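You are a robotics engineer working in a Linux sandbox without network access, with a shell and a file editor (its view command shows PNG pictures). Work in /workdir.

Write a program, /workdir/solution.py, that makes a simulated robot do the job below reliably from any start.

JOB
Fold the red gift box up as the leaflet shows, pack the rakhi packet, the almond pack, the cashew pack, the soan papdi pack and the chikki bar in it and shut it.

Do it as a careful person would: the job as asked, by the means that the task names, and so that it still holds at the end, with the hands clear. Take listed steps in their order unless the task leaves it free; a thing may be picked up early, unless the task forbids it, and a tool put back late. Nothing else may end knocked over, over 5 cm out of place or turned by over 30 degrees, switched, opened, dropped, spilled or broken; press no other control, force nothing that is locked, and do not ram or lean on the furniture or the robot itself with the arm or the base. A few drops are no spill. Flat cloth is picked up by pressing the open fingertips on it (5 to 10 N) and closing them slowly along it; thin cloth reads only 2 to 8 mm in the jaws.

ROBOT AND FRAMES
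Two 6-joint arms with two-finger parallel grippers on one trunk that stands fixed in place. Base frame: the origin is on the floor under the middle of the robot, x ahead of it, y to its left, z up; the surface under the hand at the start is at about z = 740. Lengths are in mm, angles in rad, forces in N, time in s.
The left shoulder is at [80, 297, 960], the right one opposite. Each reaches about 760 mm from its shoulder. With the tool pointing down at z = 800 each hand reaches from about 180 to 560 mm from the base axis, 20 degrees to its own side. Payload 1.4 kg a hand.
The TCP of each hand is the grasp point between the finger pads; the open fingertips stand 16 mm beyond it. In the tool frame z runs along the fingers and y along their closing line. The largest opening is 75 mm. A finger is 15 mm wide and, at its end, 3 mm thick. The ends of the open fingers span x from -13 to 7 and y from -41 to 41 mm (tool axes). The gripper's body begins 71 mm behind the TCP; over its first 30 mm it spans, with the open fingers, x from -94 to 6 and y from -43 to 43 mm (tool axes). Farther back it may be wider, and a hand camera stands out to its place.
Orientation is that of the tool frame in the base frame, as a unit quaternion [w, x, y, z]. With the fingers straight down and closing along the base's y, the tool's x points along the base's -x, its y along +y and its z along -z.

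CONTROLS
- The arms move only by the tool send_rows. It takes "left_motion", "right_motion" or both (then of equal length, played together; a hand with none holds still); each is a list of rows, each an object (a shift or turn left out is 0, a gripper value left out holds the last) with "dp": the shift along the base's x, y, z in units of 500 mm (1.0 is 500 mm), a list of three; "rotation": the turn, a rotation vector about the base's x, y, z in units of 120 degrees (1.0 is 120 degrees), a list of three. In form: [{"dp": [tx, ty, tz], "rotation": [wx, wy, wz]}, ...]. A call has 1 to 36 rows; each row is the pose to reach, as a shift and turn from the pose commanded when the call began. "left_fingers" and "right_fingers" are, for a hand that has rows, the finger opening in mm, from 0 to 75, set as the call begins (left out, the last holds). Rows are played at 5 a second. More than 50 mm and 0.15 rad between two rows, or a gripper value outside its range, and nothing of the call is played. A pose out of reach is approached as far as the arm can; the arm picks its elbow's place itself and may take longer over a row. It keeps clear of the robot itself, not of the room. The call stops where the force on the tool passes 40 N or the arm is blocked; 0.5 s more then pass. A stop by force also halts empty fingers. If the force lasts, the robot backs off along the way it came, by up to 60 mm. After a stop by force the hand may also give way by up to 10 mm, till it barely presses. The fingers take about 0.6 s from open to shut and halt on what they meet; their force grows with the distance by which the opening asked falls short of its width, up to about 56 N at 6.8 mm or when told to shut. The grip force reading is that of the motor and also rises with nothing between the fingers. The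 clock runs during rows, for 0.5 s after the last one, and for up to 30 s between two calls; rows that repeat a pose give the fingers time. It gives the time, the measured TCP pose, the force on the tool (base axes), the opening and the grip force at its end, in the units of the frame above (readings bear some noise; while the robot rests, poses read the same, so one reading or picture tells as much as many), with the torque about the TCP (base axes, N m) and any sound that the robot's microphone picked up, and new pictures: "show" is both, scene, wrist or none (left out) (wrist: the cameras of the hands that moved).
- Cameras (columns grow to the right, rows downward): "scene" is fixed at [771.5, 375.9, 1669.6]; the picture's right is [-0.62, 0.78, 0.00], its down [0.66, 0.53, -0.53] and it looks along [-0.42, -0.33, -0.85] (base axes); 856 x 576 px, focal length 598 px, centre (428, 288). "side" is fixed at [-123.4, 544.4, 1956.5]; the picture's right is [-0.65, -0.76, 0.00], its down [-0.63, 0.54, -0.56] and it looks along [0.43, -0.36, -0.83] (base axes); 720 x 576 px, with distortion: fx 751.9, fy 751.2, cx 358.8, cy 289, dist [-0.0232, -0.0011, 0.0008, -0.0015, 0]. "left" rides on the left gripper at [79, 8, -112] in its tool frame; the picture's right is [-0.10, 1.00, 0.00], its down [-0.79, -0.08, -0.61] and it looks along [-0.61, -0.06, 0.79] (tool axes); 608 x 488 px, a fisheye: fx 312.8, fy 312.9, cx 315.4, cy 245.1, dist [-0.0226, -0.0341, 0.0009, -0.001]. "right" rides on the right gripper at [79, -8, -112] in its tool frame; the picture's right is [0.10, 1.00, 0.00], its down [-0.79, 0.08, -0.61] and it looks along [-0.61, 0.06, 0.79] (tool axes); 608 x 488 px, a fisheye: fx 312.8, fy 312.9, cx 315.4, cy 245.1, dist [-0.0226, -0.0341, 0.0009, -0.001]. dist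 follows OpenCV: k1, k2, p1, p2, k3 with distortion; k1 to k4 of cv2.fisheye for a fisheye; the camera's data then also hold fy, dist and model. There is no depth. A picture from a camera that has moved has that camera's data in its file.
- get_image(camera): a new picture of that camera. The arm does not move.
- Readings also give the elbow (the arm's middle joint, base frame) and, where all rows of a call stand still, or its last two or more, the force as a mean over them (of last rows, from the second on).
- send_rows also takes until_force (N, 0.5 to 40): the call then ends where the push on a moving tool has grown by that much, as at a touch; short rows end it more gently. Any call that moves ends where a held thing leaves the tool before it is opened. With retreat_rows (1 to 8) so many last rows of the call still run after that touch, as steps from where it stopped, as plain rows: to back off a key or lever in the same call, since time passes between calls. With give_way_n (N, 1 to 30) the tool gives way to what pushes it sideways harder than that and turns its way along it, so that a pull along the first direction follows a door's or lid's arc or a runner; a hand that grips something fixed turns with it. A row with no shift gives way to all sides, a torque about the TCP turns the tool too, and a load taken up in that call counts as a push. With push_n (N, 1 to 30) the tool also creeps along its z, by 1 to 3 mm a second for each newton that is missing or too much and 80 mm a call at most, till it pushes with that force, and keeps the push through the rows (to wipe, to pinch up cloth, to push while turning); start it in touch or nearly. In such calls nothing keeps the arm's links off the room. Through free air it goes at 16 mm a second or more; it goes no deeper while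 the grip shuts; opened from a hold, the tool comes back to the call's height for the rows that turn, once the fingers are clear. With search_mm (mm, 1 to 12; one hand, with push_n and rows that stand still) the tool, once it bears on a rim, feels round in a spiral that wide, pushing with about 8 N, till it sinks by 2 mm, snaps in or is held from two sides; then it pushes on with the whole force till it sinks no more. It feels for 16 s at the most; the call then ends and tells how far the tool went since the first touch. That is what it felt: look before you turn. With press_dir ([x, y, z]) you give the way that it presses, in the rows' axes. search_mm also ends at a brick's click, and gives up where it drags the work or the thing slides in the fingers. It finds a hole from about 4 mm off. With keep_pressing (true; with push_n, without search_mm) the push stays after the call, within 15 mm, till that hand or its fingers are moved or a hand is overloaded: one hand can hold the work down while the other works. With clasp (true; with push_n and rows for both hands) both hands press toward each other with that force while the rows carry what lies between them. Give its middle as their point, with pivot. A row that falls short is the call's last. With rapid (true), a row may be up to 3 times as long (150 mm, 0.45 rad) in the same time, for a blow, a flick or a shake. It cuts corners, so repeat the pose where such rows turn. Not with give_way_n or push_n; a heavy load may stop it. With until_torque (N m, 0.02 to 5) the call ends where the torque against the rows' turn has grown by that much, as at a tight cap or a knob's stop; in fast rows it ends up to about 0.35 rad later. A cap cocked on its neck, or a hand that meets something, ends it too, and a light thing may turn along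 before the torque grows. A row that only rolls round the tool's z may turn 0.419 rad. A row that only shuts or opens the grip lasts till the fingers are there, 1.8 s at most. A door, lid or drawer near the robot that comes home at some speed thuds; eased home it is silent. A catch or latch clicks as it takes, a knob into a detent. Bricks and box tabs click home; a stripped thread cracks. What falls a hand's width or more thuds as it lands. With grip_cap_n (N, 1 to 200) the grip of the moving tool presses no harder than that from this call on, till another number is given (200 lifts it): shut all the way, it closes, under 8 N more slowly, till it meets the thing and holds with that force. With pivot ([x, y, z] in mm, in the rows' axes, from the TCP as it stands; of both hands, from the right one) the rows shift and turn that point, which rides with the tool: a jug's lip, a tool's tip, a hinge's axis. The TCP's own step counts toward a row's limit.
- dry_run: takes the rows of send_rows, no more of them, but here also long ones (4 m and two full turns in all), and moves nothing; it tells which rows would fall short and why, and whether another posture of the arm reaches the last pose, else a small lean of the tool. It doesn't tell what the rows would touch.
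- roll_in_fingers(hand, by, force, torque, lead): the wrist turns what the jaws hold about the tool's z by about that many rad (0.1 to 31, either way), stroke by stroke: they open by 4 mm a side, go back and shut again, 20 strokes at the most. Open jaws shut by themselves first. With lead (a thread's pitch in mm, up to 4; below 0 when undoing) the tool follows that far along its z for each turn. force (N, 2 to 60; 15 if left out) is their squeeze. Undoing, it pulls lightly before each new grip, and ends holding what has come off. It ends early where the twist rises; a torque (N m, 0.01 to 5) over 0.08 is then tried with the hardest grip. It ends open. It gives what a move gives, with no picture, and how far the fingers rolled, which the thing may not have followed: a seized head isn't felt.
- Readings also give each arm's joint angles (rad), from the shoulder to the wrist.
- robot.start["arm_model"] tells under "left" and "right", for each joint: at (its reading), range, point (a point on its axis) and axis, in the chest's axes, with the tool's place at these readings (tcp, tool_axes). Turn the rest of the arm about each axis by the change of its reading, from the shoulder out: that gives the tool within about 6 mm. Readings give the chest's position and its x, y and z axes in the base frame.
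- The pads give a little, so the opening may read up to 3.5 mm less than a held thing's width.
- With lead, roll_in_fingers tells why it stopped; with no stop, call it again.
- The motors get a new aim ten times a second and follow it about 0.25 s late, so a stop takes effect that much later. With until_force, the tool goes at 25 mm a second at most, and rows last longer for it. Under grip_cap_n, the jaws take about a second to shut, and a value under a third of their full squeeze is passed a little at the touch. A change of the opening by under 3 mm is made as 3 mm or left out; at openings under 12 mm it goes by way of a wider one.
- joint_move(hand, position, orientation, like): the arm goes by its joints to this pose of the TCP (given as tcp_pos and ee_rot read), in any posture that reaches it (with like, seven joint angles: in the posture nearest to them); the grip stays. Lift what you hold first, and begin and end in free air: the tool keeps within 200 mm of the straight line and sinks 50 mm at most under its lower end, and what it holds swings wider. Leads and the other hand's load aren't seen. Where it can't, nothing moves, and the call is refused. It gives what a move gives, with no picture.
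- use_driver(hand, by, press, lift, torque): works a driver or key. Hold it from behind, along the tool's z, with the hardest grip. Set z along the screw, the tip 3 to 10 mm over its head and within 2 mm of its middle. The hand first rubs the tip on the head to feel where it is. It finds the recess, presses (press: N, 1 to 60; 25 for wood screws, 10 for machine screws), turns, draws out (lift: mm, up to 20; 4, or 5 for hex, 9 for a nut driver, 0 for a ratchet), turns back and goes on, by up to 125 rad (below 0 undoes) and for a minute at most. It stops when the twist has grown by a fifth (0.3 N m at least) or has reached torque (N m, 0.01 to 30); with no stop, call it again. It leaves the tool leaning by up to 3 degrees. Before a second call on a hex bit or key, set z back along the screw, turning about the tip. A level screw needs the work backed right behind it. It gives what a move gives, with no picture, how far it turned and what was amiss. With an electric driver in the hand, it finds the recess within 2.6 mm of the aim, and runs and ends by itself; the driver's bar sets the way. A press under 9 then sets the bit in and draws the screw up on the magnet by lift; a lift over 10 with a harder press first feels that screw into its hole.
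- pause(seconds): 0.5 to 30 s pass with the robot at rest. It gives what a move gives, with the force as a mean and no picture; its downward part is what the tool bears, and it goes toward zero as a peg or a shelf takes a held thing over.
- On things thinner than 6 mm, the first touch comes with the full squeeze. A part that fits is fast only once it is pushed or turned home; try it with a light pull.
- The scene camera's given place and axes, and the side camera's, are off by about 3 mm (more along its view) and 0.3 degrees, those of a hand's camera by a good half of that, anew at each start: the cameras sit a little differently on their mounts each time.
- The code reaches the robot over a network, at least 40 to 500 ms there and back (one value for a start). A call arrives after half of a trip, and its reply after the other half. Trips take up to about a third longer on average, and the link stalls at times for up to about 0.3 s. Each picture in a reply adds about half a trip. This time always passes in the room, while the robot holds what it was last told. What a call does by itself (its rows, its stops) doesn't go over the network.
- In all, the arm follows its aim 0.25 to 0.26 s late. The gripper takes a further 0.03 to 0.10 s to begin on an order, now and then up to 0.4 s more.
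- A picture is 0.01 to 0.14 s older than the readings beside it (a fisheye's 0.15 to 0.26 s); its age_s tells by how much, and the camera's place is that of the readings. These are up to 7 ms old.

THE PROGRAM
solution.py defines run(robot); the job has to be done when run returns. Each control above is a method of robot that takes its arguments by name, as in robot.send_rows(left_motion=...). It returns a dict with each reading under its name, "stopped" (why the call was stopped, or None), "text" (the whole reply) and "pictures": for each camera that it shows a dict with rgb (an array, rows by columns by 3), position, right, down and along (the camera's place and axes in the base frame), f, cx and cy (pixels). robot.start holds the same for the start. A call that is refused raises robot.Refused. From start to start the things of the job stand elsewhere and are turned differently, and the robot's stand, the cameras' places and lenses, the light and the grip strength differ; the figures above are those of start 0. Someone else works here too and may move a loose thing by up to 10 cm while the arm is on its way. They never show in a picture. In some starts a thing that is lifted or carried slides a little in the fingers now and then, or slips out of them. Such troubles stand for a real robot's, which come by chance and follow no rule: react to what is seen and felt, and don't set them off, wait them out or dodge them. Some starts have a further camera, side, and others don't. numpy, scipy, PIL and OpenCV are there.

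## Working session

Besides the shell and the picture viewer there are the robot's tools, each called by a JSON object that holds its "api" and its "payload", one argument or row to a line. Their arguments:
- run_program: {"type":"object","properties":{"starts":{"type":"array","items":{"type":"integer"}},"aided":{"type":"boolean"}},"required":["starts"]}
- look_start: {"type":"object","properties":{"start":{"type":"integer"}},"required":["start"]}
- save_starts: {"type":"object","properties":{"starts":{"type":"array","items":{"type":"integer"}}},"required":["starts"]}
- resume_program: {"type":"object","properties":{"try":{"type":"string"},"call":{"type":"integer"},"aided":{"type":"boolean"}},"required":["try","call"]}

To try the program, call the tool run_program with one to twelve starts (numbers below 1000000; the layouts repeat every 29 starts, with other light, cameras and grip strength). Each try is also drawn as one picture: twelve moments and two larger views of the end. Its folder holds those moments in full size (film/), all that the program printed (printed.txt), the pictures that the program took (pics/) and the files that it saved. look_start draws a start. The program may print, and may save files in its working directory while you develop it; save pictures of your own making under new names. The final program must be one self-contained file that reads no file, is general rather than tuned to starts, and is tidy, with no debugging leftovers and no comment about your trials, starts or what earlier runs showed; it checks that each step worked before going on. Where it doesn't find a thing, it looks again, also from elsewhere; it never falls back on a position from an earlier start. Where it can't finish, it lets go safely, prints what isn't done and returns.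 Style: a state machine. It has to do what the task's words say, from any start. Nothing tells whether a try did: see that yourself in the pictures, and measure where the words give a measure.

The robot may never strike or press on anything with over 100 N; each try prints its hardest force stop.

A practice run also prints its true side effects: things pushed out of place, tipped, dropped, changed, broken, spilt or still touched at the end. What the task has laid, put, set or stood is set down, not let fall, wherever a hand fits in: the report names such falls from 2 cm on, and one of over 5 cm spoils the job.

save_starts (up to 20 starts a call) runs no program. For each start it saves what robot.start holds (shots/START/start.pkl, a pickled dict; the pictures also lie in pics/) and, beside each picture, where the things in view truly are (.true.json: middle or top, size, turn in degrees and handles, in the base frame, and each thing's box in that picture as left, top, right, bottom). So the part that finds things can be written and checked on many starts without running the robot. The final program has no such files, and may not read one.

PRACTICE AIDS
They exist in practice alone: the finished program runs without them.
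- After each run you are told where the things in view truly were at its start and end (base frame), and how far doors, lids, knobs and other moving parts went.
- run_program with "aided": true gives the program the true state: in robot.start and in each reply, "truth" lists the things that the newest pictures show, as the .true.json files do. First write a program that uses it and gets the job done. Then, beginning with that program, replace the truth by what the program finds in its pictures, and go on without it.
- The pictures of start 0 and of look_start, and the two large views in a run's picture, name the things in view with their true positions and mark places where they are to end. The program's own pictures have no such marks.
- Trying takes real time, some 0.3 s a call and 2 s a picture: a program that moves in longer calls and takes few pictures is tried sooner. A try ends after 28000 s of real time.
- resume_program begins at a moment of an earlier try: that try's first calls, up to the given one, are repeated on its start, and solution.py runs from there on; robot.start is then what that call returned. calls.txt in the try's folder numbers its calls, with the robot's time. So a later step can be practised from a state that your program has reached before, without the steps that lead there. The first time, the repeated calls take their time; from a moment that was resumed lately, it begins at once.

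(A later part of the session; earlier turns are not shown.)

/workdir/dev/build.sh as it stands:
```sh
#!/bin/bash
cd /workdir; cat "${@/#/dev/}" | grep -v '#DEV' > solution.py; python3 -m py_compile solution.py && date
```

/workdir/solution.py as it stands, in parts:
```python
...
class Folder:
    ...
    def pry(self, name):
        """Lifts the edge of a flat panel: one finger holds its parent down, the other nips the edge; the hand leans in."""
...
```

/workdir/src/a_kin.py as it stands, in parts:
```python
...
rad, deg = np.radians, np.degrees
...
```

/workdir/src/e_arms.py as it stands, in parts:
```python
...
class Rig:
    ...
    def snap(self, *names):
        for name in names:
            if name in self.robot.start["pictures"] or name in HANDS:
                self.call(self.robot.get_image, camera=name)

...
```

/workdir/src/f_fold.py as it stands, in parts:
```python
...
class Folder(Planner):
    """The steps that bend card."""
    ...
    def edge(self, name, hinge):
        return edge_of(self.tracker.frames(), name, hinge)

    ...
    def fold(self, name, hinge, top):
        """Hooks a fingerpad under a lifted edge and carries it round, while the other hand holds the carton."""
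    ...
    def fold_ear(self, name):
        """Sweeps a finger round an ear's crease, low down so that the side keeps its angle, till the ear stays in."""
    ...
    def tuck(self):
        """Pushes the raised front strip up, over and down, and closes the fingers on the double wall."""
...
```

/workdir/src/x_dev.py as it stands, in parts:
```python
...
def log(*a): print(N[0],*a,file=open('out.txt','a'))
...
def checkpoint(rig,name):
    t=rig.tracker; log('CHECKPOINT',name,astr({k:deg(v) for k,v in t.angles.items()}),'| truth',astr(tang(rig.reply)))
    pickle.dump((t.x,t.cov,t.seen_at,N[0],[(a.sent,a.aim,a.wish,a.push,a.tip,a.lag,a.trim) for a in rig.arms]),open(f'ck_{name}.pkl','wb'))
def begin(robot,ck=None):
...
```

```bash
cd /workdir/src; cat f_fold.py x_dev.py x1.py build.sh
```

```text
from e_arms import *  #DEV
# ---------------------------------------------------------------- ways to work the card
# A crease's frame has x toward the panel's free edge as it lies flat, y along the crease and z up.

CREASE_MOMENT = 1.0  # N mm for each mm of crease
ALONG = {"side": (-58, 0, 58), "wing": (-22, 22), "flap": (-50, 0, 50), "inner": (-18, 18), "lid": (-45, 0, 45)}


def stance(lean, side, tilt=0.0):
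    """Tool axes that close across a crease, leaning out over it and tilted along it."""
    z = np.array([-np.sin(lean), 0, -np.cos(lean)])
    y = side * np.array([-np.cos(lean), 0, np.sin(lean)])
    return np.c_[np.cross(y, z), y, z] @ about(Y, tilt)


def lowest_corner(R, across=0.0):
    """The point of a fingertip that is lowest when the tool has these axes."""
    return np.array([0.5 - 5.5 * np.clip(R[2, 0] / 0.15, -1, 1), across, 16])


def radial(a):
    return np.stack([np.cos(a), 0 * a, np.sin(a)], -1)


def some(rows, count):
    return rows[np.linspace(0, len(rows) - 1, count).round().astype(int)]


def crease_frame(frames, name):
    return frames[PANELS[name].parent] @ PANELS[name].crease


def edge_of(frames, name, hinge):
    """The lower corner of a panel's free edge, in the frame of the crease that is to bend."""
    panel = PANELS[name]
    point = place(panel.crease, (panel.length, 0, -CARD / 2))
    return local(crease_frame(frames, hinge), place(frames[name], point)) * (1, 0, 1)


class Way:
    """Key poses of the working hand, the first clear of the work, with a cost and what else the step needs."""

    def __init__(self, poses, opening, cost=0.0, **details):
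        self.poses, self.opening, self.cost = np.array(poses), opening, cost
        self.__dict__.update(details)


class Step:
    """The ways to do a step, in the frame of a crease or (None) of the box; and where the other hand may hold."""

    def __init__(self, title, crease, ways, touches, spots=(), force=24):
        self.title, self.crease, self.ways, self.touches = title, crease, ways, touches
        self.spots, self.force = spots, force
        self.poses, self.costs = np.array([way.poses for way in ways]), np.array([way.cost for way in ways])

    def origin(self, frames):
        return crease_frame(frames, self.crease) if self.crease else shifted(frames["floor"], -Z * CARD / 2)


def pry_step(name):
    length = PANELS[name].length
    opening = length + 7
    level = np.arcsin(CARD / opening)
    keys = [((0, 0, 45), 0), ((7, 0, 0), rad(6)), ((-1.5, 0, 0), rad(6)), ((-1.5, 0, 0), level), ((-18, 0, 42), -0.75)]
    ways = []
    for side, tilt, along in product((1, -1), rad([-24, -12, 0, 12, 24]), ALONG[name.rstrip("+-")]):
        outer = lowest_corner(stance(0, side, tilt), -side * opening / 2)
        edge = np.array([length, along, -CARD / 2])
        poses = [frame(edge + by, stance(lean, side, tilt), outer) for by, lean in keys]
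        ways.append(Way(poses, opening, abs(along) / 300 + 4 * abs(tilt), side=side, tilt=tilt, outer=outer, level=level))
    return Step("pry up " + name, name, ways, family(name))


def sweep(edge, hinge, last, lean, overhang=False):
    """The fingertip's way and push that carry an edge round a crease, up to the angle last."""
    first, radius = np.arctan2(edge[2], edge[0]), norm(edge)
    depth = np.clip(edge[2] + CARD / 2 + 20 * overhang, 4, 11 if radius < 80 else 16)
    a = np.linspace(first, last, int((last - first) * radius / (5 if radius < 80 else 10)) + 2)
    points = radius * radial(a) - depth * radial(np.maximum(a, np.pi / 2 - lean))
    moment = CREASE_MOMENT * 2 * abs(PANELS[hinge].crease[:3, 1]) @ PANELS[hinge].half
    turning = moment / norm(points) * np.clip(0.3 + (a - first) / rad(20), 0, 1)
    grip = np.clip(2 - (a + lean - rad(10)) / rad(35), 0, 1) * (4 if radius < 80 else 2.5)
    return points, turning[:, None] * radial(a + np.pi / 2) - grip[:, None] * radial(a)


def fold_step(name, hinge, edge, last, spots):
    ways = []
    for lean in rad([10, 1]):
        points = sweep(edge, hinge, last, lean)[0]
        points = np.vstack([points[0] + (8, 0, 50), points[0] + X * 12, some(points, 6)])
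        for side, tilt, along in product((1, -1), rad([-30, -15, 0, 15, 30]), ALONG[name.rstrip("+-")]):
            R = stance(lean, side, tilt)
            tip = lowest_corner(R, -side * 37.5)
            ways.append(Way(frame(points + Y * along, R, tip), 75, abs(along) / 200 + abs(tilt) / 2 + (lean < 0.1),
                            R=R, tip=tip, along=along, lean=lean))
    return Step("fold " + hinge, hinge, ways, family(hinge), spots)


def ear_sweep(name, angle):
    """The fingertip's way and push round an ear's crease, in the box's frame."""
    s, e = np.sign(PANELS[name].crease[:2, 3])
    a = np.arange(min(angle, 0) - rad(12), rad(165), rad(10))
    points = np.array([s * 104, e * 83.3, 11]) + 44 * np.c_[-s * np.sin(a), e * np.cos(a), 0 * a]
    points[:, 0] += s * 10 * np.clip(1 - (a - a[0]) / rad(30), 0, 1)
    return points, np.c_[-s * np.cos(a), -e * np.sin(a), 0 * a] * 1.5 * np.clip(a / 0.5, 0, 1)[:, None]


def ear_step(name, angle):
    s, e = np.sign(PANELS[name].crease[:2, 3])
    points = ear_sweep(name, angle)[0]
    keys = np.vstack([points[0] + Z * 62, some(points, 5), points[-10] + Z * 62])
    tip, ways = np.array([6, -s * e * 37.5, 16]), []
    for heading, tilt, lean in product(rad([-40, -20, 0, 20, 40]), rad([0, 14, 28]), rad([10, 1])):
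        R = about(Z, (s < 0) * np.pi + heading) @ stance(lean, s * e, tilt)
        ways.append(Way(frame(keys, R, tip), 75, abs(heading) + abs(tilt - 0.2) + (lean < 0.1), R=R, tip=tip))
    spots = [(x, y, 0) for x in (-40, 0, 40) for y in ((40, 115, 170) if e < 0 else (-40, -110))]
    return Step("fold " + name, None, ways, [name] + family(PANELS[name].parent), spots, 16)


def tuck_sweep(edge):
    """The way and push of the finger's back that take the front strip up and over, in the front crease's frame."""
    a, b = np.linspace(np.arctan2(edge[2], edge[0]), np.pi / 2, 8), rad(np.linspace(100, 175, 9))
    over = Z * WALL + np.linspace(norm(edge) - 18 - WALL, 44, 9)[:, None] * radial(b)
    return (np.vstack([norm(edge) * radial(a) - 18 * Z, over]),
            np.vstack([1.8 * radial(a + np.pi / 2), 4.5 * radial(b + np.pi / 2)]))


def tuck_step(edge):
    points, ways = tuck_sweep(edge)[0], []
    keys = np.vstack([points[0] + (18, 0, 45), points[0] + X * 18, some(points, 5), (-12, 0, 22)])
    for side, tilt in product((1, -1), rad([-24, -12, 0, 12, 24])):
        R = stance(rad(14), side, tilt)
        tip = lowest_corner(R, side * 25)
        ways.append(Way(frame(keys, R, tip), 46, abs(tilt), R=R, tip=tip, side=side, tilt=tilt))
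    spots = [(x, y, 0) for x in (-20, 0, 20) for y in (50, 65)]
    return Step("tuck in the front", "front", ways, family("front") + ["fore+", "fore-"], spots, 18)


def holding_spots(hinge):
    """Where (x, y, cost) the card can be held down while that crease is bent."""
    if hinge in ("front", "back"):
        return [(x, y * (1 if hinge == "front" else -1), 0) for x in (-35, 0, 35) for y in (25, 50)]
    if hinge == "flap":
        return [(x, y, 0) for x in (-35, 0, 35) for y in (170, 190)]
    s = np.sign(PANELS[hinge].crease[0, 3])
    rows = (-62, 0, 62) if "side" in hinge else (175, 215, 260)
    return [(-s * x, y, abs(x - 20) / 100) for x in (-25, 5, 35) for y in rows]


class Plan:
    """A way, given to an arm."""

    def __init__(self, arm, origin, way, score):
        self.arm, self.origin, self.score = arm, origin, score
        self.__dict__.update(way.__dict__)

    def at(self, poses):
        return self.origin() @ np.array(poses)

    def hover(self):
        return self.at(self.poses[0])


class Planner:
    """Finds which hand can do a step, and how, and brings the hands there."""

    def __init__(self, rig):
        self.rig, self.tracker, self.arms = rig, rig.tracker, rig.arms

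    def rank(self, step):
        """The plans that are within reach and touch nothing else, the best first."""
        def origin():
            return step.origin(self.tracker.frames())

        plans, poses = [], origin() @ step.poses
        for arm in self.arms:
            q, margin = self.tracker.joints(arm.hand, poses)
            i = np.flatnonzero(margin.min(1) > 0.02)
            room = arm.room(poses[i], step.ways[0].opening, step.touches, tips=False).min(1)
            score = 4 * np.minimum(margin[i].min(1), 0.25) + np.minimum(room, 14) / 14 - step.costs[i]
            score -= 0.08 * norm(q[i, 0] - arm.aim)
            plans += [Plan(arm, origin, step.ways[k], value) for k, value in zip(i[room > 2], score[room > 2])]
        return sorted(plans, key=lambda plan: -plan.score)

    def holds(self, arm, step):
        """The poses in which an arm can press the card down at the step's spots, with fingertips and scores."""
        box = self.tracker.box
        spots = np.array([spot for spot in step.spots if self.rig.supported(place(box, (*spot[:2], 0)), 35)])
        axes = [about(Z, a) @ DOWN @ about(Y, b) for a in rad(np.arange(0, 360, 20)) for b in rad([-30, -15, 12, 28])]
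        tips = np.tile([lowest_corner(R) for R in axes], (len(spots), 1))
        spots = np.repeat(spots.reshape(-1, 3), len(axes), 0)
        poses = box @ frame(spots * (1, 1, 0) + Z * CARD, np.tile(axes, (len(spots) // len(axes), 1, 1)), tips)
        q, margin = self.tracker.joints(arm.hand, poses)
        pressing = q + load_offset(arm.hand, q, -Z * step.force, TIP)
        give = norm(chain(arm.hand, pressing)[0][:, :3, 3] - poses[:, :3, 3])
        margin = np.minimum.reduce([margin, np.minimum(pressing - LOW, HIGH - pressing).min(1),
                                    self.tracker.joints(arm.hand, shifted(poses, Z * 55))[1]])
        i = np.flatnonzero((margin > 0.05) & (give < 150))
        room = arm.room(poses[i], 50)
        i, room = i[room > 3], room[room > 3]
        score = np.minimum(room, 12) / 12 + 3 * np.minimum(margin[i], 0.2) - give[i] / 150 - spots[i, 2]
        return poses[i], tips[i], score - 0.08 * norm(q[i] - arm.aim)

    def choose(self, step):
        """The best plan for the step and the holding hand's plan that goes with it; or None."""
        plans, pairs, holds = self.rank(step), [], {}
        if plans and not step.spots:
            return plans[0], None
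        for plan in plans[:16]:
            arm = plan.arm.other
            poses, tips, score = holds[arm] = holds.get(arm) or self.holds(arm, step)
            if not len(poses):
                continue
            swept = plan.arm.balls(plan.at(plan.poses), plan.opening)
            gap = np.minimum(*(arm.gap_to(shifted(poses, Z * up), 50, swept) for up in (0, 50)))
            score = score + np.minimum(gap, 40) / 20 - 9 * (gap < 10)
            k = score.argmax()
            if gap[k] >= 10:
                pose = np.linalg.inv(self.tracker.box) @ poses[k]
                way = Way([shifted(pose, Z * 55), pose], 50, tip=tips[k], force=step.force, gap=gap[k])
                pairs.append((plan, Plan(arm, lambda: self.tracker.box, way, score[k])))
            if len(pairs) == 4:
                break
        return max(pairs, key=lambda pair: pair[0].score + pair[1].score, default=None)

    def take_up(self, step):
        """Brings the working hand over its work and the holding one down on the card; returns their plans."""
        pair = self.choose(step)
        if pair is None:
            raise Trouble("the hands cannot get there to " + step.title)
        plan, holder = pair
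        arm, other = plan.arm, plan.arm.other
        note(step.title, "", plan, holder)  #DEV
        if not holder:
            if arm.gap_to(plan.at(plan.poses), plan.opening, other.balls()).min() < 20:
                other.park()
            arm.travel(plan.hover(), plan.opening)
            return pair
        first, second = holder, plan
        if other.gap_to(holder.hover(), 75, arm.balls()) < arm.gap_to(plan.hover(), 75, other.balls()):
            first, second = plan, holder
        first.arm.travel(first.hover(), first.opening)
        nodes = second.arm.route(second.hover(), 75)
        if nodes is None:
            first.arm.park()
            second.arm.travel(second.hover(), second.opening)
            second, nodes = first, first.arm.route(first.hover(), 75)
        if nodes is None:
            raise Trouble("the arms are in each other's way")
        second.arm.follow(nodes, rest=0, fingers=second.opening)
        self.press(holder)
        return pair

    def press(self, holder):
        down = holder.at(holder.poses[-1])
        forces = [NO_FORCE, NO_FORCE, -Z * holder.force]
        if not holder.arm.glide([shifted(down, Z * 12), down, down], forces, holder.tip, step=15, rest=0):
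            raise Trouble("the holding hand was stopped")
        if holder.arm.force[2] < holder.force / 2:
            raise Trouble("the holding hand does not bear on the card")

    def let_go(self, holder):
        arm = holder.arm
        arm.glide([arm.goal, shifted(arm.goal, Z * 10), shifted(arm.goal, Z * 60)], tip=holder.tip, rest=0)


class Folder(Planner):
    """The steps that bend card."""

    def crease(self, name):
        return crease_frame(self.tracker.frames(), name)

    def edge(self, name, hinge):
        return edge_of(self.tracker.frames(), name, hinge)

    def pry(self, name):
        """Lifts the edge of a flat panel: one finger holds its parent down, the other nips the edge; the hand leans in."""
        plan = self.take_up(pry_step(name))[0]
        arm, outer, inner, length = plan.arm, plan.outer, plan.outer * (1, -1, 1), PANELS[name].length
        arm.glide(plan.at(shifted(plan.poses[1], Z * 14)), step=20, look=True)
        inward = -self.crease(name)[:3, 0]
        arm.glide(plan.at([shifted(plan.poses[1], Z * 5), *plan.poses[1:3]]),
                  [NO_FORCE, -Z * 2.5, -Z * 2.5 + inward], outer, step=4, rest=0)
        for _ in range(2):
            short = local(self.crease(name), place(arm.pose, outer))[0] - length + 1
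            note("edge", name, arm, outer)  #DEV
            if short < 0.5:
                break
            arm.glide(shifted(arm.goal, inward * (short + 1)), arm.push, outer, rest=0)
        aim = shifted(plan.poses[3], X * np.clip(short, -5, 0))
        arm.glide(plan.at([aim, aim]), [-Z * 3, -Z * 24], inner * (1, 0.7, 1), turn=0.05, rest=0)
        note("press", name, arm, outer)  #DEV
        arm.stay(2, fingers=length - 4, cap=10)
        pivot, reached = place(aim, inner), 0.0
        note("nip", name, arm, outer)  #DEV
        for leans in rad(np.arange(1, 43)).reshape(6, -1):
            poses = [frame(pivot, stance(plan.level - lean, plan.side, plan.tilt), inner) for lean in leans]
            whole = arm.glide(plan.at(poses), -Z * 24, inner, rest=0)
            if not whole or arm.squeeze < 2.5 or arm.opening < length - 2:
                break
            reached = leans[-1] * 1.1
        note(f"lean {deg(reached):.0f}", name, arm, inner)  #DEV
        arm.glide(arm.goal, tip=inner, rest=0, fingers=arm.opening + 6)
        self.tracker.loosen(2.5)
        for panel in ("top", "inner") if name == "inner" else (name,):
            share = 0.5 if name == "inner" else 1
            self.tracker.assume_fold(panel, max(self.tracker.angles[panel], rest_angle(reached * share)), rad(3))
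        arm.glide([shifted(arm.goal, Z * 25), plan.at(shifted(plan.poses[0], -X * 15))], look=True)

    def last_angle(self, name, hinge, top):
        """The angle round the hinge at which the panel's edge stands when the hinge is folded to top."""
        edge = self.edge(name, hinge)
        return top if name == hinge else top + np.arctan2(edge[2], edge[0]) - self.tracker.angles[hinge]

    def fold(self, name, hinge, top):
        """Hooks a fingerpad under a lifted edge and carries it round, while the other hand holds the carton."""
        last = self.last_angle(name, hinge, top)
        plan, holder = self.take_up(fold_step(name, hinge, self.edge(name, hinge), last, holding_spots(hinge)))
        arm = plan.arm

        def poses(points):
            return plan.at(frame(points + Y * plan.along, plan.R, plan.tip))

        arm.glide(plan.at(shifted(plan.poses[1], Z * 14)), tip=plan.tip, step=20, look=True)
        points, forces = sweep(self.edge(name, hinge), hinge, last, plan.lean)
        forces = forces @ self.crease(hinge)[:3, :3].T
        on_table = -Z * 2.5 * (points[0, 2] < 2)
        arm.glide(poses(points[0] + [X * 12, X * 4, 0 * X]), [on_table, on_table, forces[0] + on_table], plan.tip,
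                  step=6, rest=0)
        note("hook", hinge, arm, plan.tip)  #DEV
        for part in np.array_split(np.arange(len(points)), 3):  #DEV
            arm.glide(poses(points[part]), forces[part], plan.tip, rest=0); note("sweep", hinge, arm, plan.tip)  #DEV
        #FIN arm.glide(poses(points), forces, plan.tip, rest=0)
        wanted = aimed = np.arctan2(points[-1, 2], points[-1, 0])
        for _ in range(3):
            x, _, z = local(self.crease(hinge), place(arm.pose, plan.tip))
            short = wrap(wanted - np.arctan2(z, x))
            if short < rad(2.5):
                break
            aimed += min(short, rad(8))
            arm.glide(poses(norm(points[-1]) * radial(aimed)), forces[-1], plan.tip, rest=0)
            note("more", hinge, arm, plan.tip)  #DEV
        rest = max(rest_angle(top), self.tracker.angles[hinge])
        back = points[np.arctan2(points[:, 2], points[:, 0]) > wanted - (top - rest) - rad(14)][::-2]
        away = back[-1] * 1.1 + X * 5
        arm.glide(poses(np.vstack([back, away, away + Z * 35])), tip=plan.tip, rest=0)
        self.tracker.loosen(1)
        self.tracker.assume_fold(hinge, rest, rad(7))
        self.let_go(holder)
        arm.rise(20, look=True)

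    def fold_ear(self, name):
        """Sweeps a finger round an ear's crease, low down so that the side keeps its angle, till the ear stays in."""
        plan, holder = self.take_up(ear_step(name, self.tracker.angles[name]))
        arm = plan.arm

        def poses(points):
            return plan.at(frame(points, plan.R, plan.tip))

        arm.stay(look=True)
        points, forces = ear_sweep(name, self.tracker.angles[name])
        forces = forces @ self.tracker.box[:3, :3].T
        for part in np.array_split(np.arange(len(points)), 5):  #DEV
            arm.glide(poses(points[part]), forces[part], plan.tip, step=12, rest=0); note("sweep", name, arm, None)  #DEV
        #FIN arm.glide(poses(points), forces, plan.tip, step=12, rest=0)
        back = points[:-12:-2]
        arm.glide(poses(np.vstack([back, back[-1] + Z * 65])), tip=plan.tip, rest=0)
        self.tracker.loosen(1, rad(1))
        self.tracker.assume_fold(name, rest_angle(rad(150)), rad(10))
        self.let_go(holder)
        arm.stay(look=True)

    def tuck(self):
        """Pushes the raised front strip up, over and down, and closes the fingers on the double wall."""
        plan, holder = self.take_up(tuck_step(self.edge("inner", "front")))
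        arm = plan.arm
        arm.glide(plan.at(plan.poses[1]), tip=plan.tip, step=20, look=True)
        points, forces = tuck_sweep(self.edge("inner", "front"))
        forces = forces @ self.crease("front")[:3, :3].T
        for part in np.array_split(np.arange(len(points)), 3):  #DEV
            arm.glide(plan.at(frame(points[part], plan.R, plan.tip)), forces[part], plan.tip, step=10, rest=0); note("sweep", "front", arm, plan.tip)  #DEV
        #FIN arm.glide(plan.at(frame(points, plan.R, plan.tip)), forces, plan.tip, step=10, rest=0)
        for down in rad([15, 30, 45, 60, 75, 90]):
            opening = 9.6 + 36 * np.cos(down)
            R = stance(rad(14) * max(1 - down / 0.8, 0), plan.side, plan.tilt)
            tip = lowest_corner(R, plan.side * opening / 2)
            point = (CARD / 2 - opening, 0, WALL - 34 * np.sin(down))
            arm.glide(plan.at(frame(point, R, tip)), -Z * 5 * np.cos(down), tip, step=5, rest=0,
                      fingers=opening if down < 1.5 else 0, cap=25)
            note("down", "front", arm, tip)  #DEV
        arm.stay(3)
        note("shut", "front", arm, tip)  #DEV
        arm.stay(2, fingers=30)
        note("open", "front", arm, tip)  #DEV
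        arm.rise(70)
        self.tracker.loosen(1.5, rad(3))
        for name in ("front", "top", "inner", "fore+", "fore-", "side+", "side-"):
            self.tracker.assume_fold(name, np.pi / 2, rad(4))
        self.let_go(holder)
        arm.stay(look=True)


import pickle,time
np.set_printoptions(precision=1,suppress=True,linewidth=220,legacy='1.25')
AID=True; RIG=None; N=[0]
TN={'front':'front wall','top':'wall top','inner':'inner wall','back':'back wall','lid':'lid','flap':'lid flap'}
for s_,w_ in(('+','right'),('-','left')): TN.update({'side'+s_:w_+' side','fore'+s_:w_+' front ear','aft'+s_:w_+' back ear','wing'+s_:w_+' lid wing'})
def log(*a): print(N[0],*a,file=open('out.txt','a'))
def truth(r): return {x['name'].replace('red gift box ',''):x for x in (r['truth']['things'] if isinstance(r['truth'],dict) else r['truth'])} if 'truth' in r else {}
def tang(r): t=truth(r); return {k:t[v]['now'] for k,v in TN.items() if v in t and 'now' in t[v]}
def astr(A): return ' '.join(f'{k}={v:.0f}' for k,v in A.items() if abs(v)>1.5)
def record(rig,order,r):
    N[0]+=1
    d={k:v for k,v in rig.reply.items() if k not in('pictures','arm_model')}
    d['pictures']={c:{**p,'rgb':cv2.imencode('.png',p['rgb'])[1]} for c,p in (r.get('pictures') or {}).items()}
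    d['n']=N[0]; d['tag']=''; d['kw']={k:v for k,v in order.items() if 'motion' not in k}
    if d['pictures']: d['state']=(rig.tracker.x.copy(),rig.tracker.cov.copy(),dict(rig.tracker.seen_at)); d['packs']={k:(p.pose,p.size) for k,p in rig.packs.items()}
    with open('log.pkl','ab') as f: pickle.dump(d,f)
    for l in r.get('text','').split('\n'):
        if any(w in l.lower() for w in('click','thud','sound','crack','left the','slid')): log('HEARD',l[:150])
def seen(rig,view):
    A=tang(rig.reply); t=rig.tracker; b=truth(rig.reply).get('red gift box')
    bad=' '.join(f'{k}={deg(t.angles[k]):.0f}/{v:.0f}' for k,v in A.items() if abs(deg(t.angles[k])-v)>2.5)
    log('see',view.name,round(rig.share[view.name],2),len(view.fit[0]) if hasattr(view,'fit') else 0,b and (t.x[:2]-b['centre'][:2]),b and round(deg(wrap(t.x[2]-rad(b['yaw']))),1),bad)
    if AID:
        for k,v in A.items():
            if abs(deg(t.angles[k])-v)>2.5: t.assume_fold(k,rad(v),rad(1))
def note(tag,name,a,b=None):
    r=RIG.reply
    if isinstance(a,Plan):
        f=lambda p:f"{p.arm.hand} score {p.score:.2f} at {local(RIG.tracker.box,p.at(p.poses[1])[:3,3]).round()} z {p.at(p.poses[1])[:3,2].round(2).tolist()} x {p.at(p.poses[1])[:3,0].round(1).tolist()}"
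        log(f"t={r['time_s']:.0f}",tag.upper(),name,f(a),'' if b is None else f'| {f(b)} gap {b.gap:.0f}')
    else:
        P=PANELS[name]; H=RIG.tracker.frames()[P.parent]@P.crease if b is not None else RIG.tracker.box; b=TIP if b is None else b
        bx=truth(r).get('red gift box',{})
        log(' ',tag,local(H,place(a.pose,b)),'aim',local(H,place(a.goal,b)),'w',a.opening,'g',a.squeeze,'F',(H[:3,:3].T@a.force).round(),astr({k:v for k,v in tang(r).items() if k in family(name)+lineage(name) or name=='front'}),bx.get('centre','')[:2],bx.get('yaw'))
class Pack_:
    def __init__(s,t): s.size=np.array(t['size']); s.pose=frame(t['centre'],about(Z,rad(t['yaw'])))
def checkpoint(rig,name):
    t=rig.tracker; log('CHECKPOINT',name,astr({k:deg(v) for k,v in t.angles.items()}),'| truth',astr(tang(rig.reply)))
    pickle.dump((t.x,t.cov,t.seen_at,N[0],[(a.sent,a.aim,a.wish,a.push,a.tip,a.lag,a.trim) for a in rig.arms]),open(f'ck_{name}.pkl','wb'))
def begin(robot,ck=None):
    global RIG
    RIG=rig=Rig(robot); T=truth(robot.start); t=rig.tracker
    rig.packs={k:Pack_(v) for k,v in T.items() if 'size' in v and 'centre' in v and k!='red gift box'}
    if ck:
        t.x,t.cov,t.seen_at,N[0],A=pickle.load(open(ck,'rb'))
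        for a,s in zip(rig.arms,A): a.sent,a.aim,a.wish,a.push,a.tip,a.lag,a.trim=s
    else:
        b=T['red gift box']; t.assume([0,1,2],[*b['centre'][:2],rad(b['yaw'])],[2,2,.01])
        for c in('scene','side','left','right'):
            if c in robot.start['pictures']: rig.see(rig.view(c,robot.start['pictures'][c]))
    return rig
def run(robot):
    rig=begin(robot); f=Folder(rig); t=rig.tracker
    def lifted(name,hinge=None):
        for i in range(3):
            if f.edge_of(name,hinge or name)[2]>7: return
            f.pry(name)
    try:
        lifted('inner','front'); checkpoint(rig,'pried')
        for s,n in((-1,'side-'),(1,'side+')):
            lifted(n); f.fold(n,n,rad(153),[(-s*x,y,0) for x in(0,35) for y in(-60,0,60)]); rig.snap('scene'); checkpoint(rig,n)
        for n in('fore-','fore+','aft-','aft+'):
            f.fold_ear(n,[(x,y,0) for x in(-40,0,40) for y in((40,115,170) if 'fore' in n else (-40,-110))]); checkpoint(rig,n)
        rig.snap('scene')
        f.fold('inner','front',rad(85),[(x,y,0) for x in(-35,0,35) for y in(30,55)]); rig.snap('scene'); checkpoint(rig,'strip')
        f.tuck([(x,y,0) for x in(-20,0,20) for y in(50,65)]); rig.snap('scene'); checkpoint(rig,'tuck')
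    except Trouble as e: log('TROUBLE',e); print(e)
#!/bin/bash
# dev build: ./build.sh x1.py
cd /workdir/src; cat [a-k]_*.py x_dev.py "$@" | grep -v '^from [a-z]_[a-z]* import' > /workdir/solution.py; python3 -m py_compile /workdir/solution.py && date
```

```bash
cd /workdir/src; cat > x1.py <<'E'
def run(robot):
    rig=begin(robot); f=Folder(rig); t=rig.tracker
    def lifted(name,hinge=None):
        for i in range(3):
            if f.edge(name,hinge or name)[2]>7: return
            f.pry(name)
    try:
        lifted('inner','front'); checkpoint(rig,'pried')
        for n in('side-','side+'):
            lifted(n); f.fold(n,n,rad(153)); rig.snap('scene'); checkpoint(rig,n)
        for n in('fore-','fore+','aft-','aft+'):
            f.fold_ear(n); checkpoint(rig,n)
        rig.snap('scene')
        f.fold('inner','front',rad(85)); rig.snap('scene'); checkpoint(rig,'strip')
        f.tuck(); rig.snap('scene'); checkpoint(rig,'tuck')
    except Trouble as e: log('TROUBLE',e); print(e)
E
./build.sh x1.py; cat mock.py dv.py; time python3 mock.py 12; cut -c1-230 /tmp/m/out.txt | grep -v '  sweep\|  edge\| down ' | head -70
```

```text
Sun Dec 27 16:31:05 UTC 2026
# kinematic dry run of solution.py: python3 mock.py start
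import sys,os,pickle,numpy as np,time,importlib.util
from scipy.spatial.transform import Rotation as Rot
sp=importlib.util.spec_from_file_location('sol','/workdir/solution.py'); S=importlib.util.module_from_spec(sp); sp.loader.exec_module(S)
import json,glob
class Mock:
    class Refused(Exception): pass
    def __init__(s,n):
        s.start=pickle.load(open(f'/workdir/shots/{n}/start.pkl','rb')); s.start['truth']=json.load(open(glob.glob(f'/workdir/shots/{n}/pics/*scene*.true.json')[0]))['things']
        s.r={k:v for k,v in s.start.items() if k!='pictures'}; s.T={h:S.read_pose(h,s.r) for h in S.HANDS}; s.r['truth']=[t for t in s.r['truth'] if 'now' not in t]
    def get_image(s,camera): return {'text':''}
    def send_rows(s,**k):
        for h in S.HANDS:
            if h+'_motion' not in k: continue
            rows=k[h+'_motion']; assert 1<=len(rows)<=36; T0=P=s.T[h]
            for r in rows:
                T=S.frame(T0[:3,3]+np.array(r['dp'])*500,S.spin(np.array(r['rotation'])*S.rad(120))@T0[:3,:3]); d,a=S.apart(P,T); assert d<=50 and a<=.15,(d,a); P=T
            s.T[h]=T; arm=S.RIG.arms[S.HANDS.index(h)]; T=S.chain(h,arm.aim)[0]
            s.r[h+'_tcp_pos']=T[:3,3].tolist(); s.r[h+'_ee_rot']=np.roll(Rot.from_matrix(T[:3,:3]).as_quat(),1).tolist(); s.r[h+'_contact_force']=list(-arm.push)
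            if h+'_fingers' in k: s.r[h+'_gripper_width']=k[h+'_fingers']+(9 if k.get('grip_cap_n',200)<100 else 0); s.r[h+'_finger_force']=9
            s.r['time_s']+=len(rows)*.2+.7
        return {**s.r,'stopped':None,'text':''}
if __name__=='__main__':
    os.makedirs('/tmp/m',exist_ok=True); os.chdir('/tmp/m'); os.system('rm -f *'); t=time.time(); S.run(Mock(int(sys.argv[1]))); print('cpu',time.time()-t)
# offline helpers
import sys,glob,pickle,time; sys.path.insert(0,'/workdir/src')
from d_track import *
from PIL import Image
np.set_printoptions(precision=1,suppress=True,linewidth=220)
def rundir(n):
    if '_' in str(n): a,b=n.split('_'); return f'/workdir/runs/{int(a):03d}_start{b}'
    return sorted(glob.glob(f'/workdir/runs/{int(n):03d}_*'))[0] if n is not None else sorted(glob.glob('/workdir/runs/*'))[-1]
def load(n=None):
    L=[]
    with open(rundir(n)+'/log.pkl','rb') as f:
        while True:
            try: L.append(pickle.load(f))
            except EOFError: return L
def pic(d,c):
    p=dict(d['pictures'][c])
    if p['rgb'].ndim<3: p['rgb']=cv2.imdecode(p['rgb'],1)
    return p
def sheet(ims,cols=3,scale=1,path='/tmp/a.png',gain=1):
    h=max(i.shape[0] for i in ims); w=max(i.shape[1] for i in ims)
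    ims=[np.pad(i,((0,h-i.shape[0]),(0,w-i.shape[1]),(0,0))) for i in ims]; ims+=[ims[0]*0]*(-len(ims)%cols)
    g=np.vstack([np.hstack(ims[i:i+cols]) for i in range(0,len(ims),cols)])
    g=np.clip(g*float(gain),0,255).astype('u1')
    Image.fromarray(cv2.resize(g,None,fx=scale,fy=scale,interpolation=cv2.INTER_AREA)).save(path)
def label(im,t): im=np.ascontiguousarray(im); cv2.putText(im,str(t),(5,22),0,.7,(255,255,0),2); return im
TN={'front':'front wall','top':'wall top','inner':'inner wall','back':'back wall','lid':'lid','flap':'lid flap'}
for s,w in(('+','right'),('-','left')): TN.update({'side'+s:w+' side','fore'+s:w+' front ear','aft'+s:w+' back ear','wing'+s:w+' lid wing'})
def truth(r): return {x['name'].replace('red gift box ',''):x for x in (r['truth']['things'] if isinstance(r['truth'],dict) else r['truth'])}
def tang(r): t=truth(r); return {k:t[v]['now'] for k,v in TN.items() if v in t and 'now' in t[v]}
def overlay(view,tr=None,scale=1):
    im=cv2.resize(view.rgb,None,fx=scale,fy=scale,interpolation=cv2.INTER_CUBIC)
    if hasattr(view,'fit'):
        panel,px,n,off,found=view.fit
        for p,m,o,f in zip(px,n,off,found): cv2.circle(im,tuple(np.round((p*scale-.5)*16).astype(int)),20,(0,255,0) if f and abs(o)<1.5 else (255,255,0) if f else (0,120,255),-1,cv2.LINE_AA,4)
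    return im
cpu 4.396966934204102
0 see scene 0.99 321 [-0.4 -0.1] 0.4 
0 see side 0.99 325 [-0.  0.] 0.5 
0 see left 0.97 279 [-0.2 -0. ] 0.5 
0 see right 0.97 206 [-0.3 -0.1] 0.5 
0 t=0 PRY UP INNER  left score 1.83 at [  17. -178.   19.] z [0.02, -0.1, -0.99] x [-1.0, -0.2, 0.0] 
4   press [49.9 18.  -1.4] aim [49.9 18.  -1.4] w 58.900000000000006 g 9 F [-0.  0. 24.]  [408.0, 62.0] -170.0
5   nip [49.9 18.  -1.4] aim [49.9 18.  -1.4] w 56.900000000000006 g 9 F [-0.  0. 24.]  [408.0, 62.0] -170.0
11   lean 46 [-8.9 18.   1.4] aim [-8.9 18.   1.4] w 56.900000000000006 g 9 F [-0.  0. 24.]  [408.0, 62.0] -170.0
13 CHECKPOINT pried top=6 inner=6 | truth 
13 t=26 PRY UP SIDE-  left score 0.46 at [-134.  -55.   20.] z [-0.06, -0.22, -0.97] x [-0.2, 1.0, -0.2] 
17   press [51.2 58.  -1.4] aim [51.2 58.  -1.4] w 60.19999999999999 g 9 F [ 0.  0. 24.]  [408.0, 62.0] -170.0
18   nip [51.2 58.  -1.4] aim [51.2 58.  -1.4] w 58.19999999999999 g 9 F [ 0.  0. 24.]  [408.0, 62.0] -170.0
24   lean 46 [-8.9 58.   1.4] aim [-8.9 58.   1.4] w 58.19999999999999 g 9 F [ 0.  0. 24.]  [408.0, 62.0] -170.0
26 t=53 FOLD SIDE-  left score 1.41 at [-128.  -61.   30.] z [-0.06, -0.52, -0.85] x [-0.2, 0.8, -0.5] | right score 2.71 at [36. 61. 19.] z [-0.18, 0.1, -0.98] x [-0.9, 0.5, 0.2] gap 45
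31   hook [48.6 58.   5.9] aim [48.6 58.   5.9] w 75.0 g 9 F [4. 0. 0.]  [408.0, 62.0] -170.0
38 CHECKPOINT side- top=6 inner=6 side-=82 | truth 
38 t=78 PRY UP SIDE+  left score 1.58 at [133. -57.  19.] z [0.1, 0.02, -0.99] x [-0.2, 1.0, 0.0] 
43   press [ 51.2 -58.   -1.4] aim [ 51.2 -58.   -1.4] w 60.19999999999999 g 9 F [ 0.  0. 24.]  [408.0, 62.0] -170.0
44   nip [ 51.2 -58.   -1.4] aim [ 51.2 -58.   -1.4] w 58.19999999999999 g 9 F [ 0.  0. 24.]  [408.0, 62.0] -170.0
50   lean 46 [ -8.9 -58.    1.4] aim [ -8.9 -58.    1.4] w 58.19999999999999 g 9 F [ 0.  0. 24.]  [408.0, 62.0] -170.0
52 t=107 FOLD SIDE+  right score 1.32 at [128.  61.  30.] z [0.06, 0.52, -0.85] x [0.2, -0.8, -0.5] | left score 2.51 at [-37. -61.  20.] z [0.26, -0.04, -0.97] x [-1.0, 0.2, -0.3] gap 36
57   hook [48.6 58.   5.9] aim [48.6 58.   5.9] w 75.0 g 9 F [4. 0. 0.]  [408.0, 62.0] -170.0
64 CHECKPOINT side+ top=6 inner=6 side+=82 side-=82 | truth 
64 t=134 FOLD FORE-  left score 1.48 at [ -94. -147.   31.] z [-0.21, -0.21, -0.96] x [-0.1, -1.0, 0.2] | right score 3.21 at [ 40. 168.  20.] z [-0.09, 0.24, -0.97] x [0.3, -0.9, -0.3] gap 101
76 CHECKPOINT fore- top=6 inner=6 side+=82 side-=82 fore-=80 | truth 
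76 t=156 FOLD FORE+  left score 1.36 at [  87. -124.   31.] z [0.13, -0.27, -0.96] x [-0.2, -0.9, 0.2] | right score 3.26 at [ 41. 169.  20.] z [-0.17, 0.2, -0.97] x [0.6, -0.7, -0.3] gap 81
88 CHECKPOINT fore+ top=6 inner=6 side+=82 fore+=80 side-=82 fore-=80 | truth 
88 t=176 FOLD AFT-  right score 0.08 at [-86. 136.  26.] z [-0.06, 0.23, -0.97] x [-0.2, 1.0, 0.2] | left score 3.26 at [  39. -111.   20.] z [0.09, 0.24, -0.97] x [-0.3, -0.9, -0.3] gap 40
100 CHECKPOINT aft- top=6 inner=6 side+=82 fore+=80 side-=82 fore-=80 aft-=80 | truth 
100 t=202 FOLD AFT+  right score 1.53 at [ 88. 124.  31.] z [0.02, 0.29, -0.96] x [-0.5, 0.8, 0.2] | left score 3.14 at [   0. -108.   19.] z [0.0, -0.21, -0.98] x [0.0, -1.0, 0.2] gap 54
112 CHECKPOINT aft+ top=6 inner=6 side+=82 fore+=80 aft+=80 side-=82 fore-=80 aft-=80 | truth 
113 t=222 FOLD FRONT  left score 1.79 at [ -18. -173.   22.] z [0.03, -0.17, -0.98] x [-1.0, -0.2, 0.0] | right score 1.92 at [36. 52. 20.] z [0.17, 0.47, -0.87] x [-0.3, -0.8, -0.5] gap 28
118   hook [108.6 -18.   -1.2] aim [108.6 -18.   -1.2] w 75.0 g 9 F [ 3. -0.  2.]  [408.0, 62.0] -170.0
125 CHECKPOINT strip front=42 top=6 inner=6 side+=82 fore+=80 aft+=80 side-=82 fore-=80 aft-=80 | truth 
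125 t=249 TUCK IN THE FRONT  left score 1.97 at [  -0. -207.   76.] z [0.04, -0.24, -0.97] x [-1.0, -0.2, 0.0] | right score 3.02 at [18. 64. 20.] z [0.22, 0.13, -0.97] x [-0.8, -0.5, -0.3] gap 43
139   shut [-8.2 -0.  19.1] aim [-8.2 -0.  19.1] w 9.0 g 9 F [0. 0. 0.]  [408.0, 62.0] -170.0
140   open [-8.2 -0.  19.1] aim [-8.2 -0.  19.1] w 30.0 g 9 F [0. 0. 0.]  [408.0, 62.0] -170.0
144 CHECKPOINT tuck front=90 top=90 inner=90 side+=90 fore+=90 aft+=80 side-=90 fore-=90 aft-=80 | truth 
real	0m5.199s
user	0m5.385s
sys	0m0.349s
```

{"api": "run_program", "payload": {
  "starts": [12],
  "aided": true
}}

```text
start 12: the program ran to its end; ended at 333 s after 162 calls; force stops 0; side effects: gift inner is still touched; picture: runs/021_start12/film.png
truly, at the start (base frame, mm): red gift box middle [408.0, 62.0, 742.0], turned -170.0 degrees; rakhi packet middle [321.0, 450.0, 748.0], turned -17.0 degrees; red gift box inside top [408.0, 61.0, 743.0], turned -170.0 degrees; almond pack middle [437.0, 437.0, 750.0], turned -163.0 degrees; cashew pack middle [535.0, 453.0, 750.0], turned -93.0 degrees; soan papdi pack middle [339.0, 312.0, 750.0], turned -61.0 degrees; chikki bar middle [442.0, -360.0, 748.0], turned -114.0 degrees; red gift box inner wall middle [377.0, 232.0, 742.0], turned to 0.0 degrees (shut 90.0, open 0.0); red gift box right lid wing middle [333.0, -180.0, 742.0], turned to 0.0 degrees (shut 90.0, open 0.0); red gift box lid flap middle [466.0, -257.0, 742.0], turned to -0.0 degrees (shut 90.0, open 0.0); red gift box wall top middle [382.0, 203.0, 742.0], turned to -0.0 degrees (shut 90.0, open 0.0); red gift box front wall middle [387.0, 174.0, 742.0], turned to -0.0 degrees (shut 90.0, open 0.0); red gift box right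 front ear middle [262.0, 150.0, 742.0], turned to -0.0 degrees (shut 90.0, open 0.0); red gift box lid middle [448.0, -155.0, 741.0], turned to 0.1 degrees (shut 90.0, open 0.0); red gift box left front ear middle [513.0, 196.0, 742.0], turned to -0.0 degrees (shut 90.0, open 0.0); red gift box right back ear middle [302.0, -72.0, 742.0], turned to -0.0 degrees (shut 90.0, open 0.0)
truly, at the end (base frame, mm): red gift box middle [440.0, 60.0, 741.0], turned -173.0 degrees; rakhi packet middle [321.0, 450.0, 748.0], turned -17.0 degrees; red gift box inside top [440.0, 59.0, 743.0], turned -173.0 degrees; almond pack middle [437.0, 437.0, 750.0], turned -163.0 degrees; cashew pack middle [535.0, 453.0, 750.0], turned -93.0 degrees; soan papdi pack middle [339.0, 312.0, 750.0], turned -61.0 degrees; chikki bar middle [442.0, -360.0, 748.0], turned -114.0 degrees; red gift box inner wall middle [431.0, 130.0, 825.0], turned to 6.5 degrees (shut 90.0, open 0.0); red gift box wall top middle [430.0, 140.0, 798.0], turned to 8.6 degrees (shut 90.0, open 0.0); red gift box front wall middle [429.0, 143.0, 768.0], turned to 96.1 degrees (shut 90.0, open 0.0); red gift box back wall middle [454.0, -52.0, 741.0], turned to 0.0 degrees (shut 90.0, open 0.0); red gift box right back ear middle [327.0, -68.0, 742.0], turned to 0.3 degrees (shut 90.0, open 0.0); red gift box right side middle [313.0, 44.0, 742.0], turned to 0.1 degrees (shut 90.0, open 0.0); red gift box right front ear middle [299.0, 156.0, 742.0], turned to 0.1 degrees (shut 90.0, open 0.0); red gift box left front ear middle [552.0, 188.0, 745.0], turned to -0.2 degrees (shut 90.0, open 0.0); red gift box left back ear middle [581.0, -35.0, 745.0], turned to -0.1 degrees (shut 90.0, open 0.0)
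truly, parts that move: red gift box inner wall turns from 90 (shut) to 0 (open) degrees: 0 at the start, 0 to 21.3 on the way, 6.5 at the end; red gift box right lid wing turns from 90 (shut) to 0 (open) degrees: 0 at the start, 0 to 0.2 on the way, 0.2 at the end; red gift box lid flap turns from 90 (shut) to 0 (open) degrees: -0 at the start, -0 to 0.2 on the way, 0.2 at the end; red gift box wall top turns from 90 (shut) to 0 (open) degrees: -0 at the start, -0 to 22.4 on the way, 8.6 at the end; red gift box front wall turns from 90 (shut) to 0 (open) degrees: -0 at the start, -0.3 to 141.3 on the way, 96.1 at the end; red gift box right front ear turns from 90 (shut) to 0 (open) degrees: -0 at the start, -0.2 to 1.2 on the way, 0.1 at the end; red gift box lid turns from 90 (shut) to 0 (open) degrees: 0.1 at the start, -0.1 to 0.1 on the way, -0.1 at the end; red gift box left front ear turns from 90 (shut) to 0 (open) degrees: -0 at the start, -0.4 to 1.2 on the way, -0.2 at the end
```

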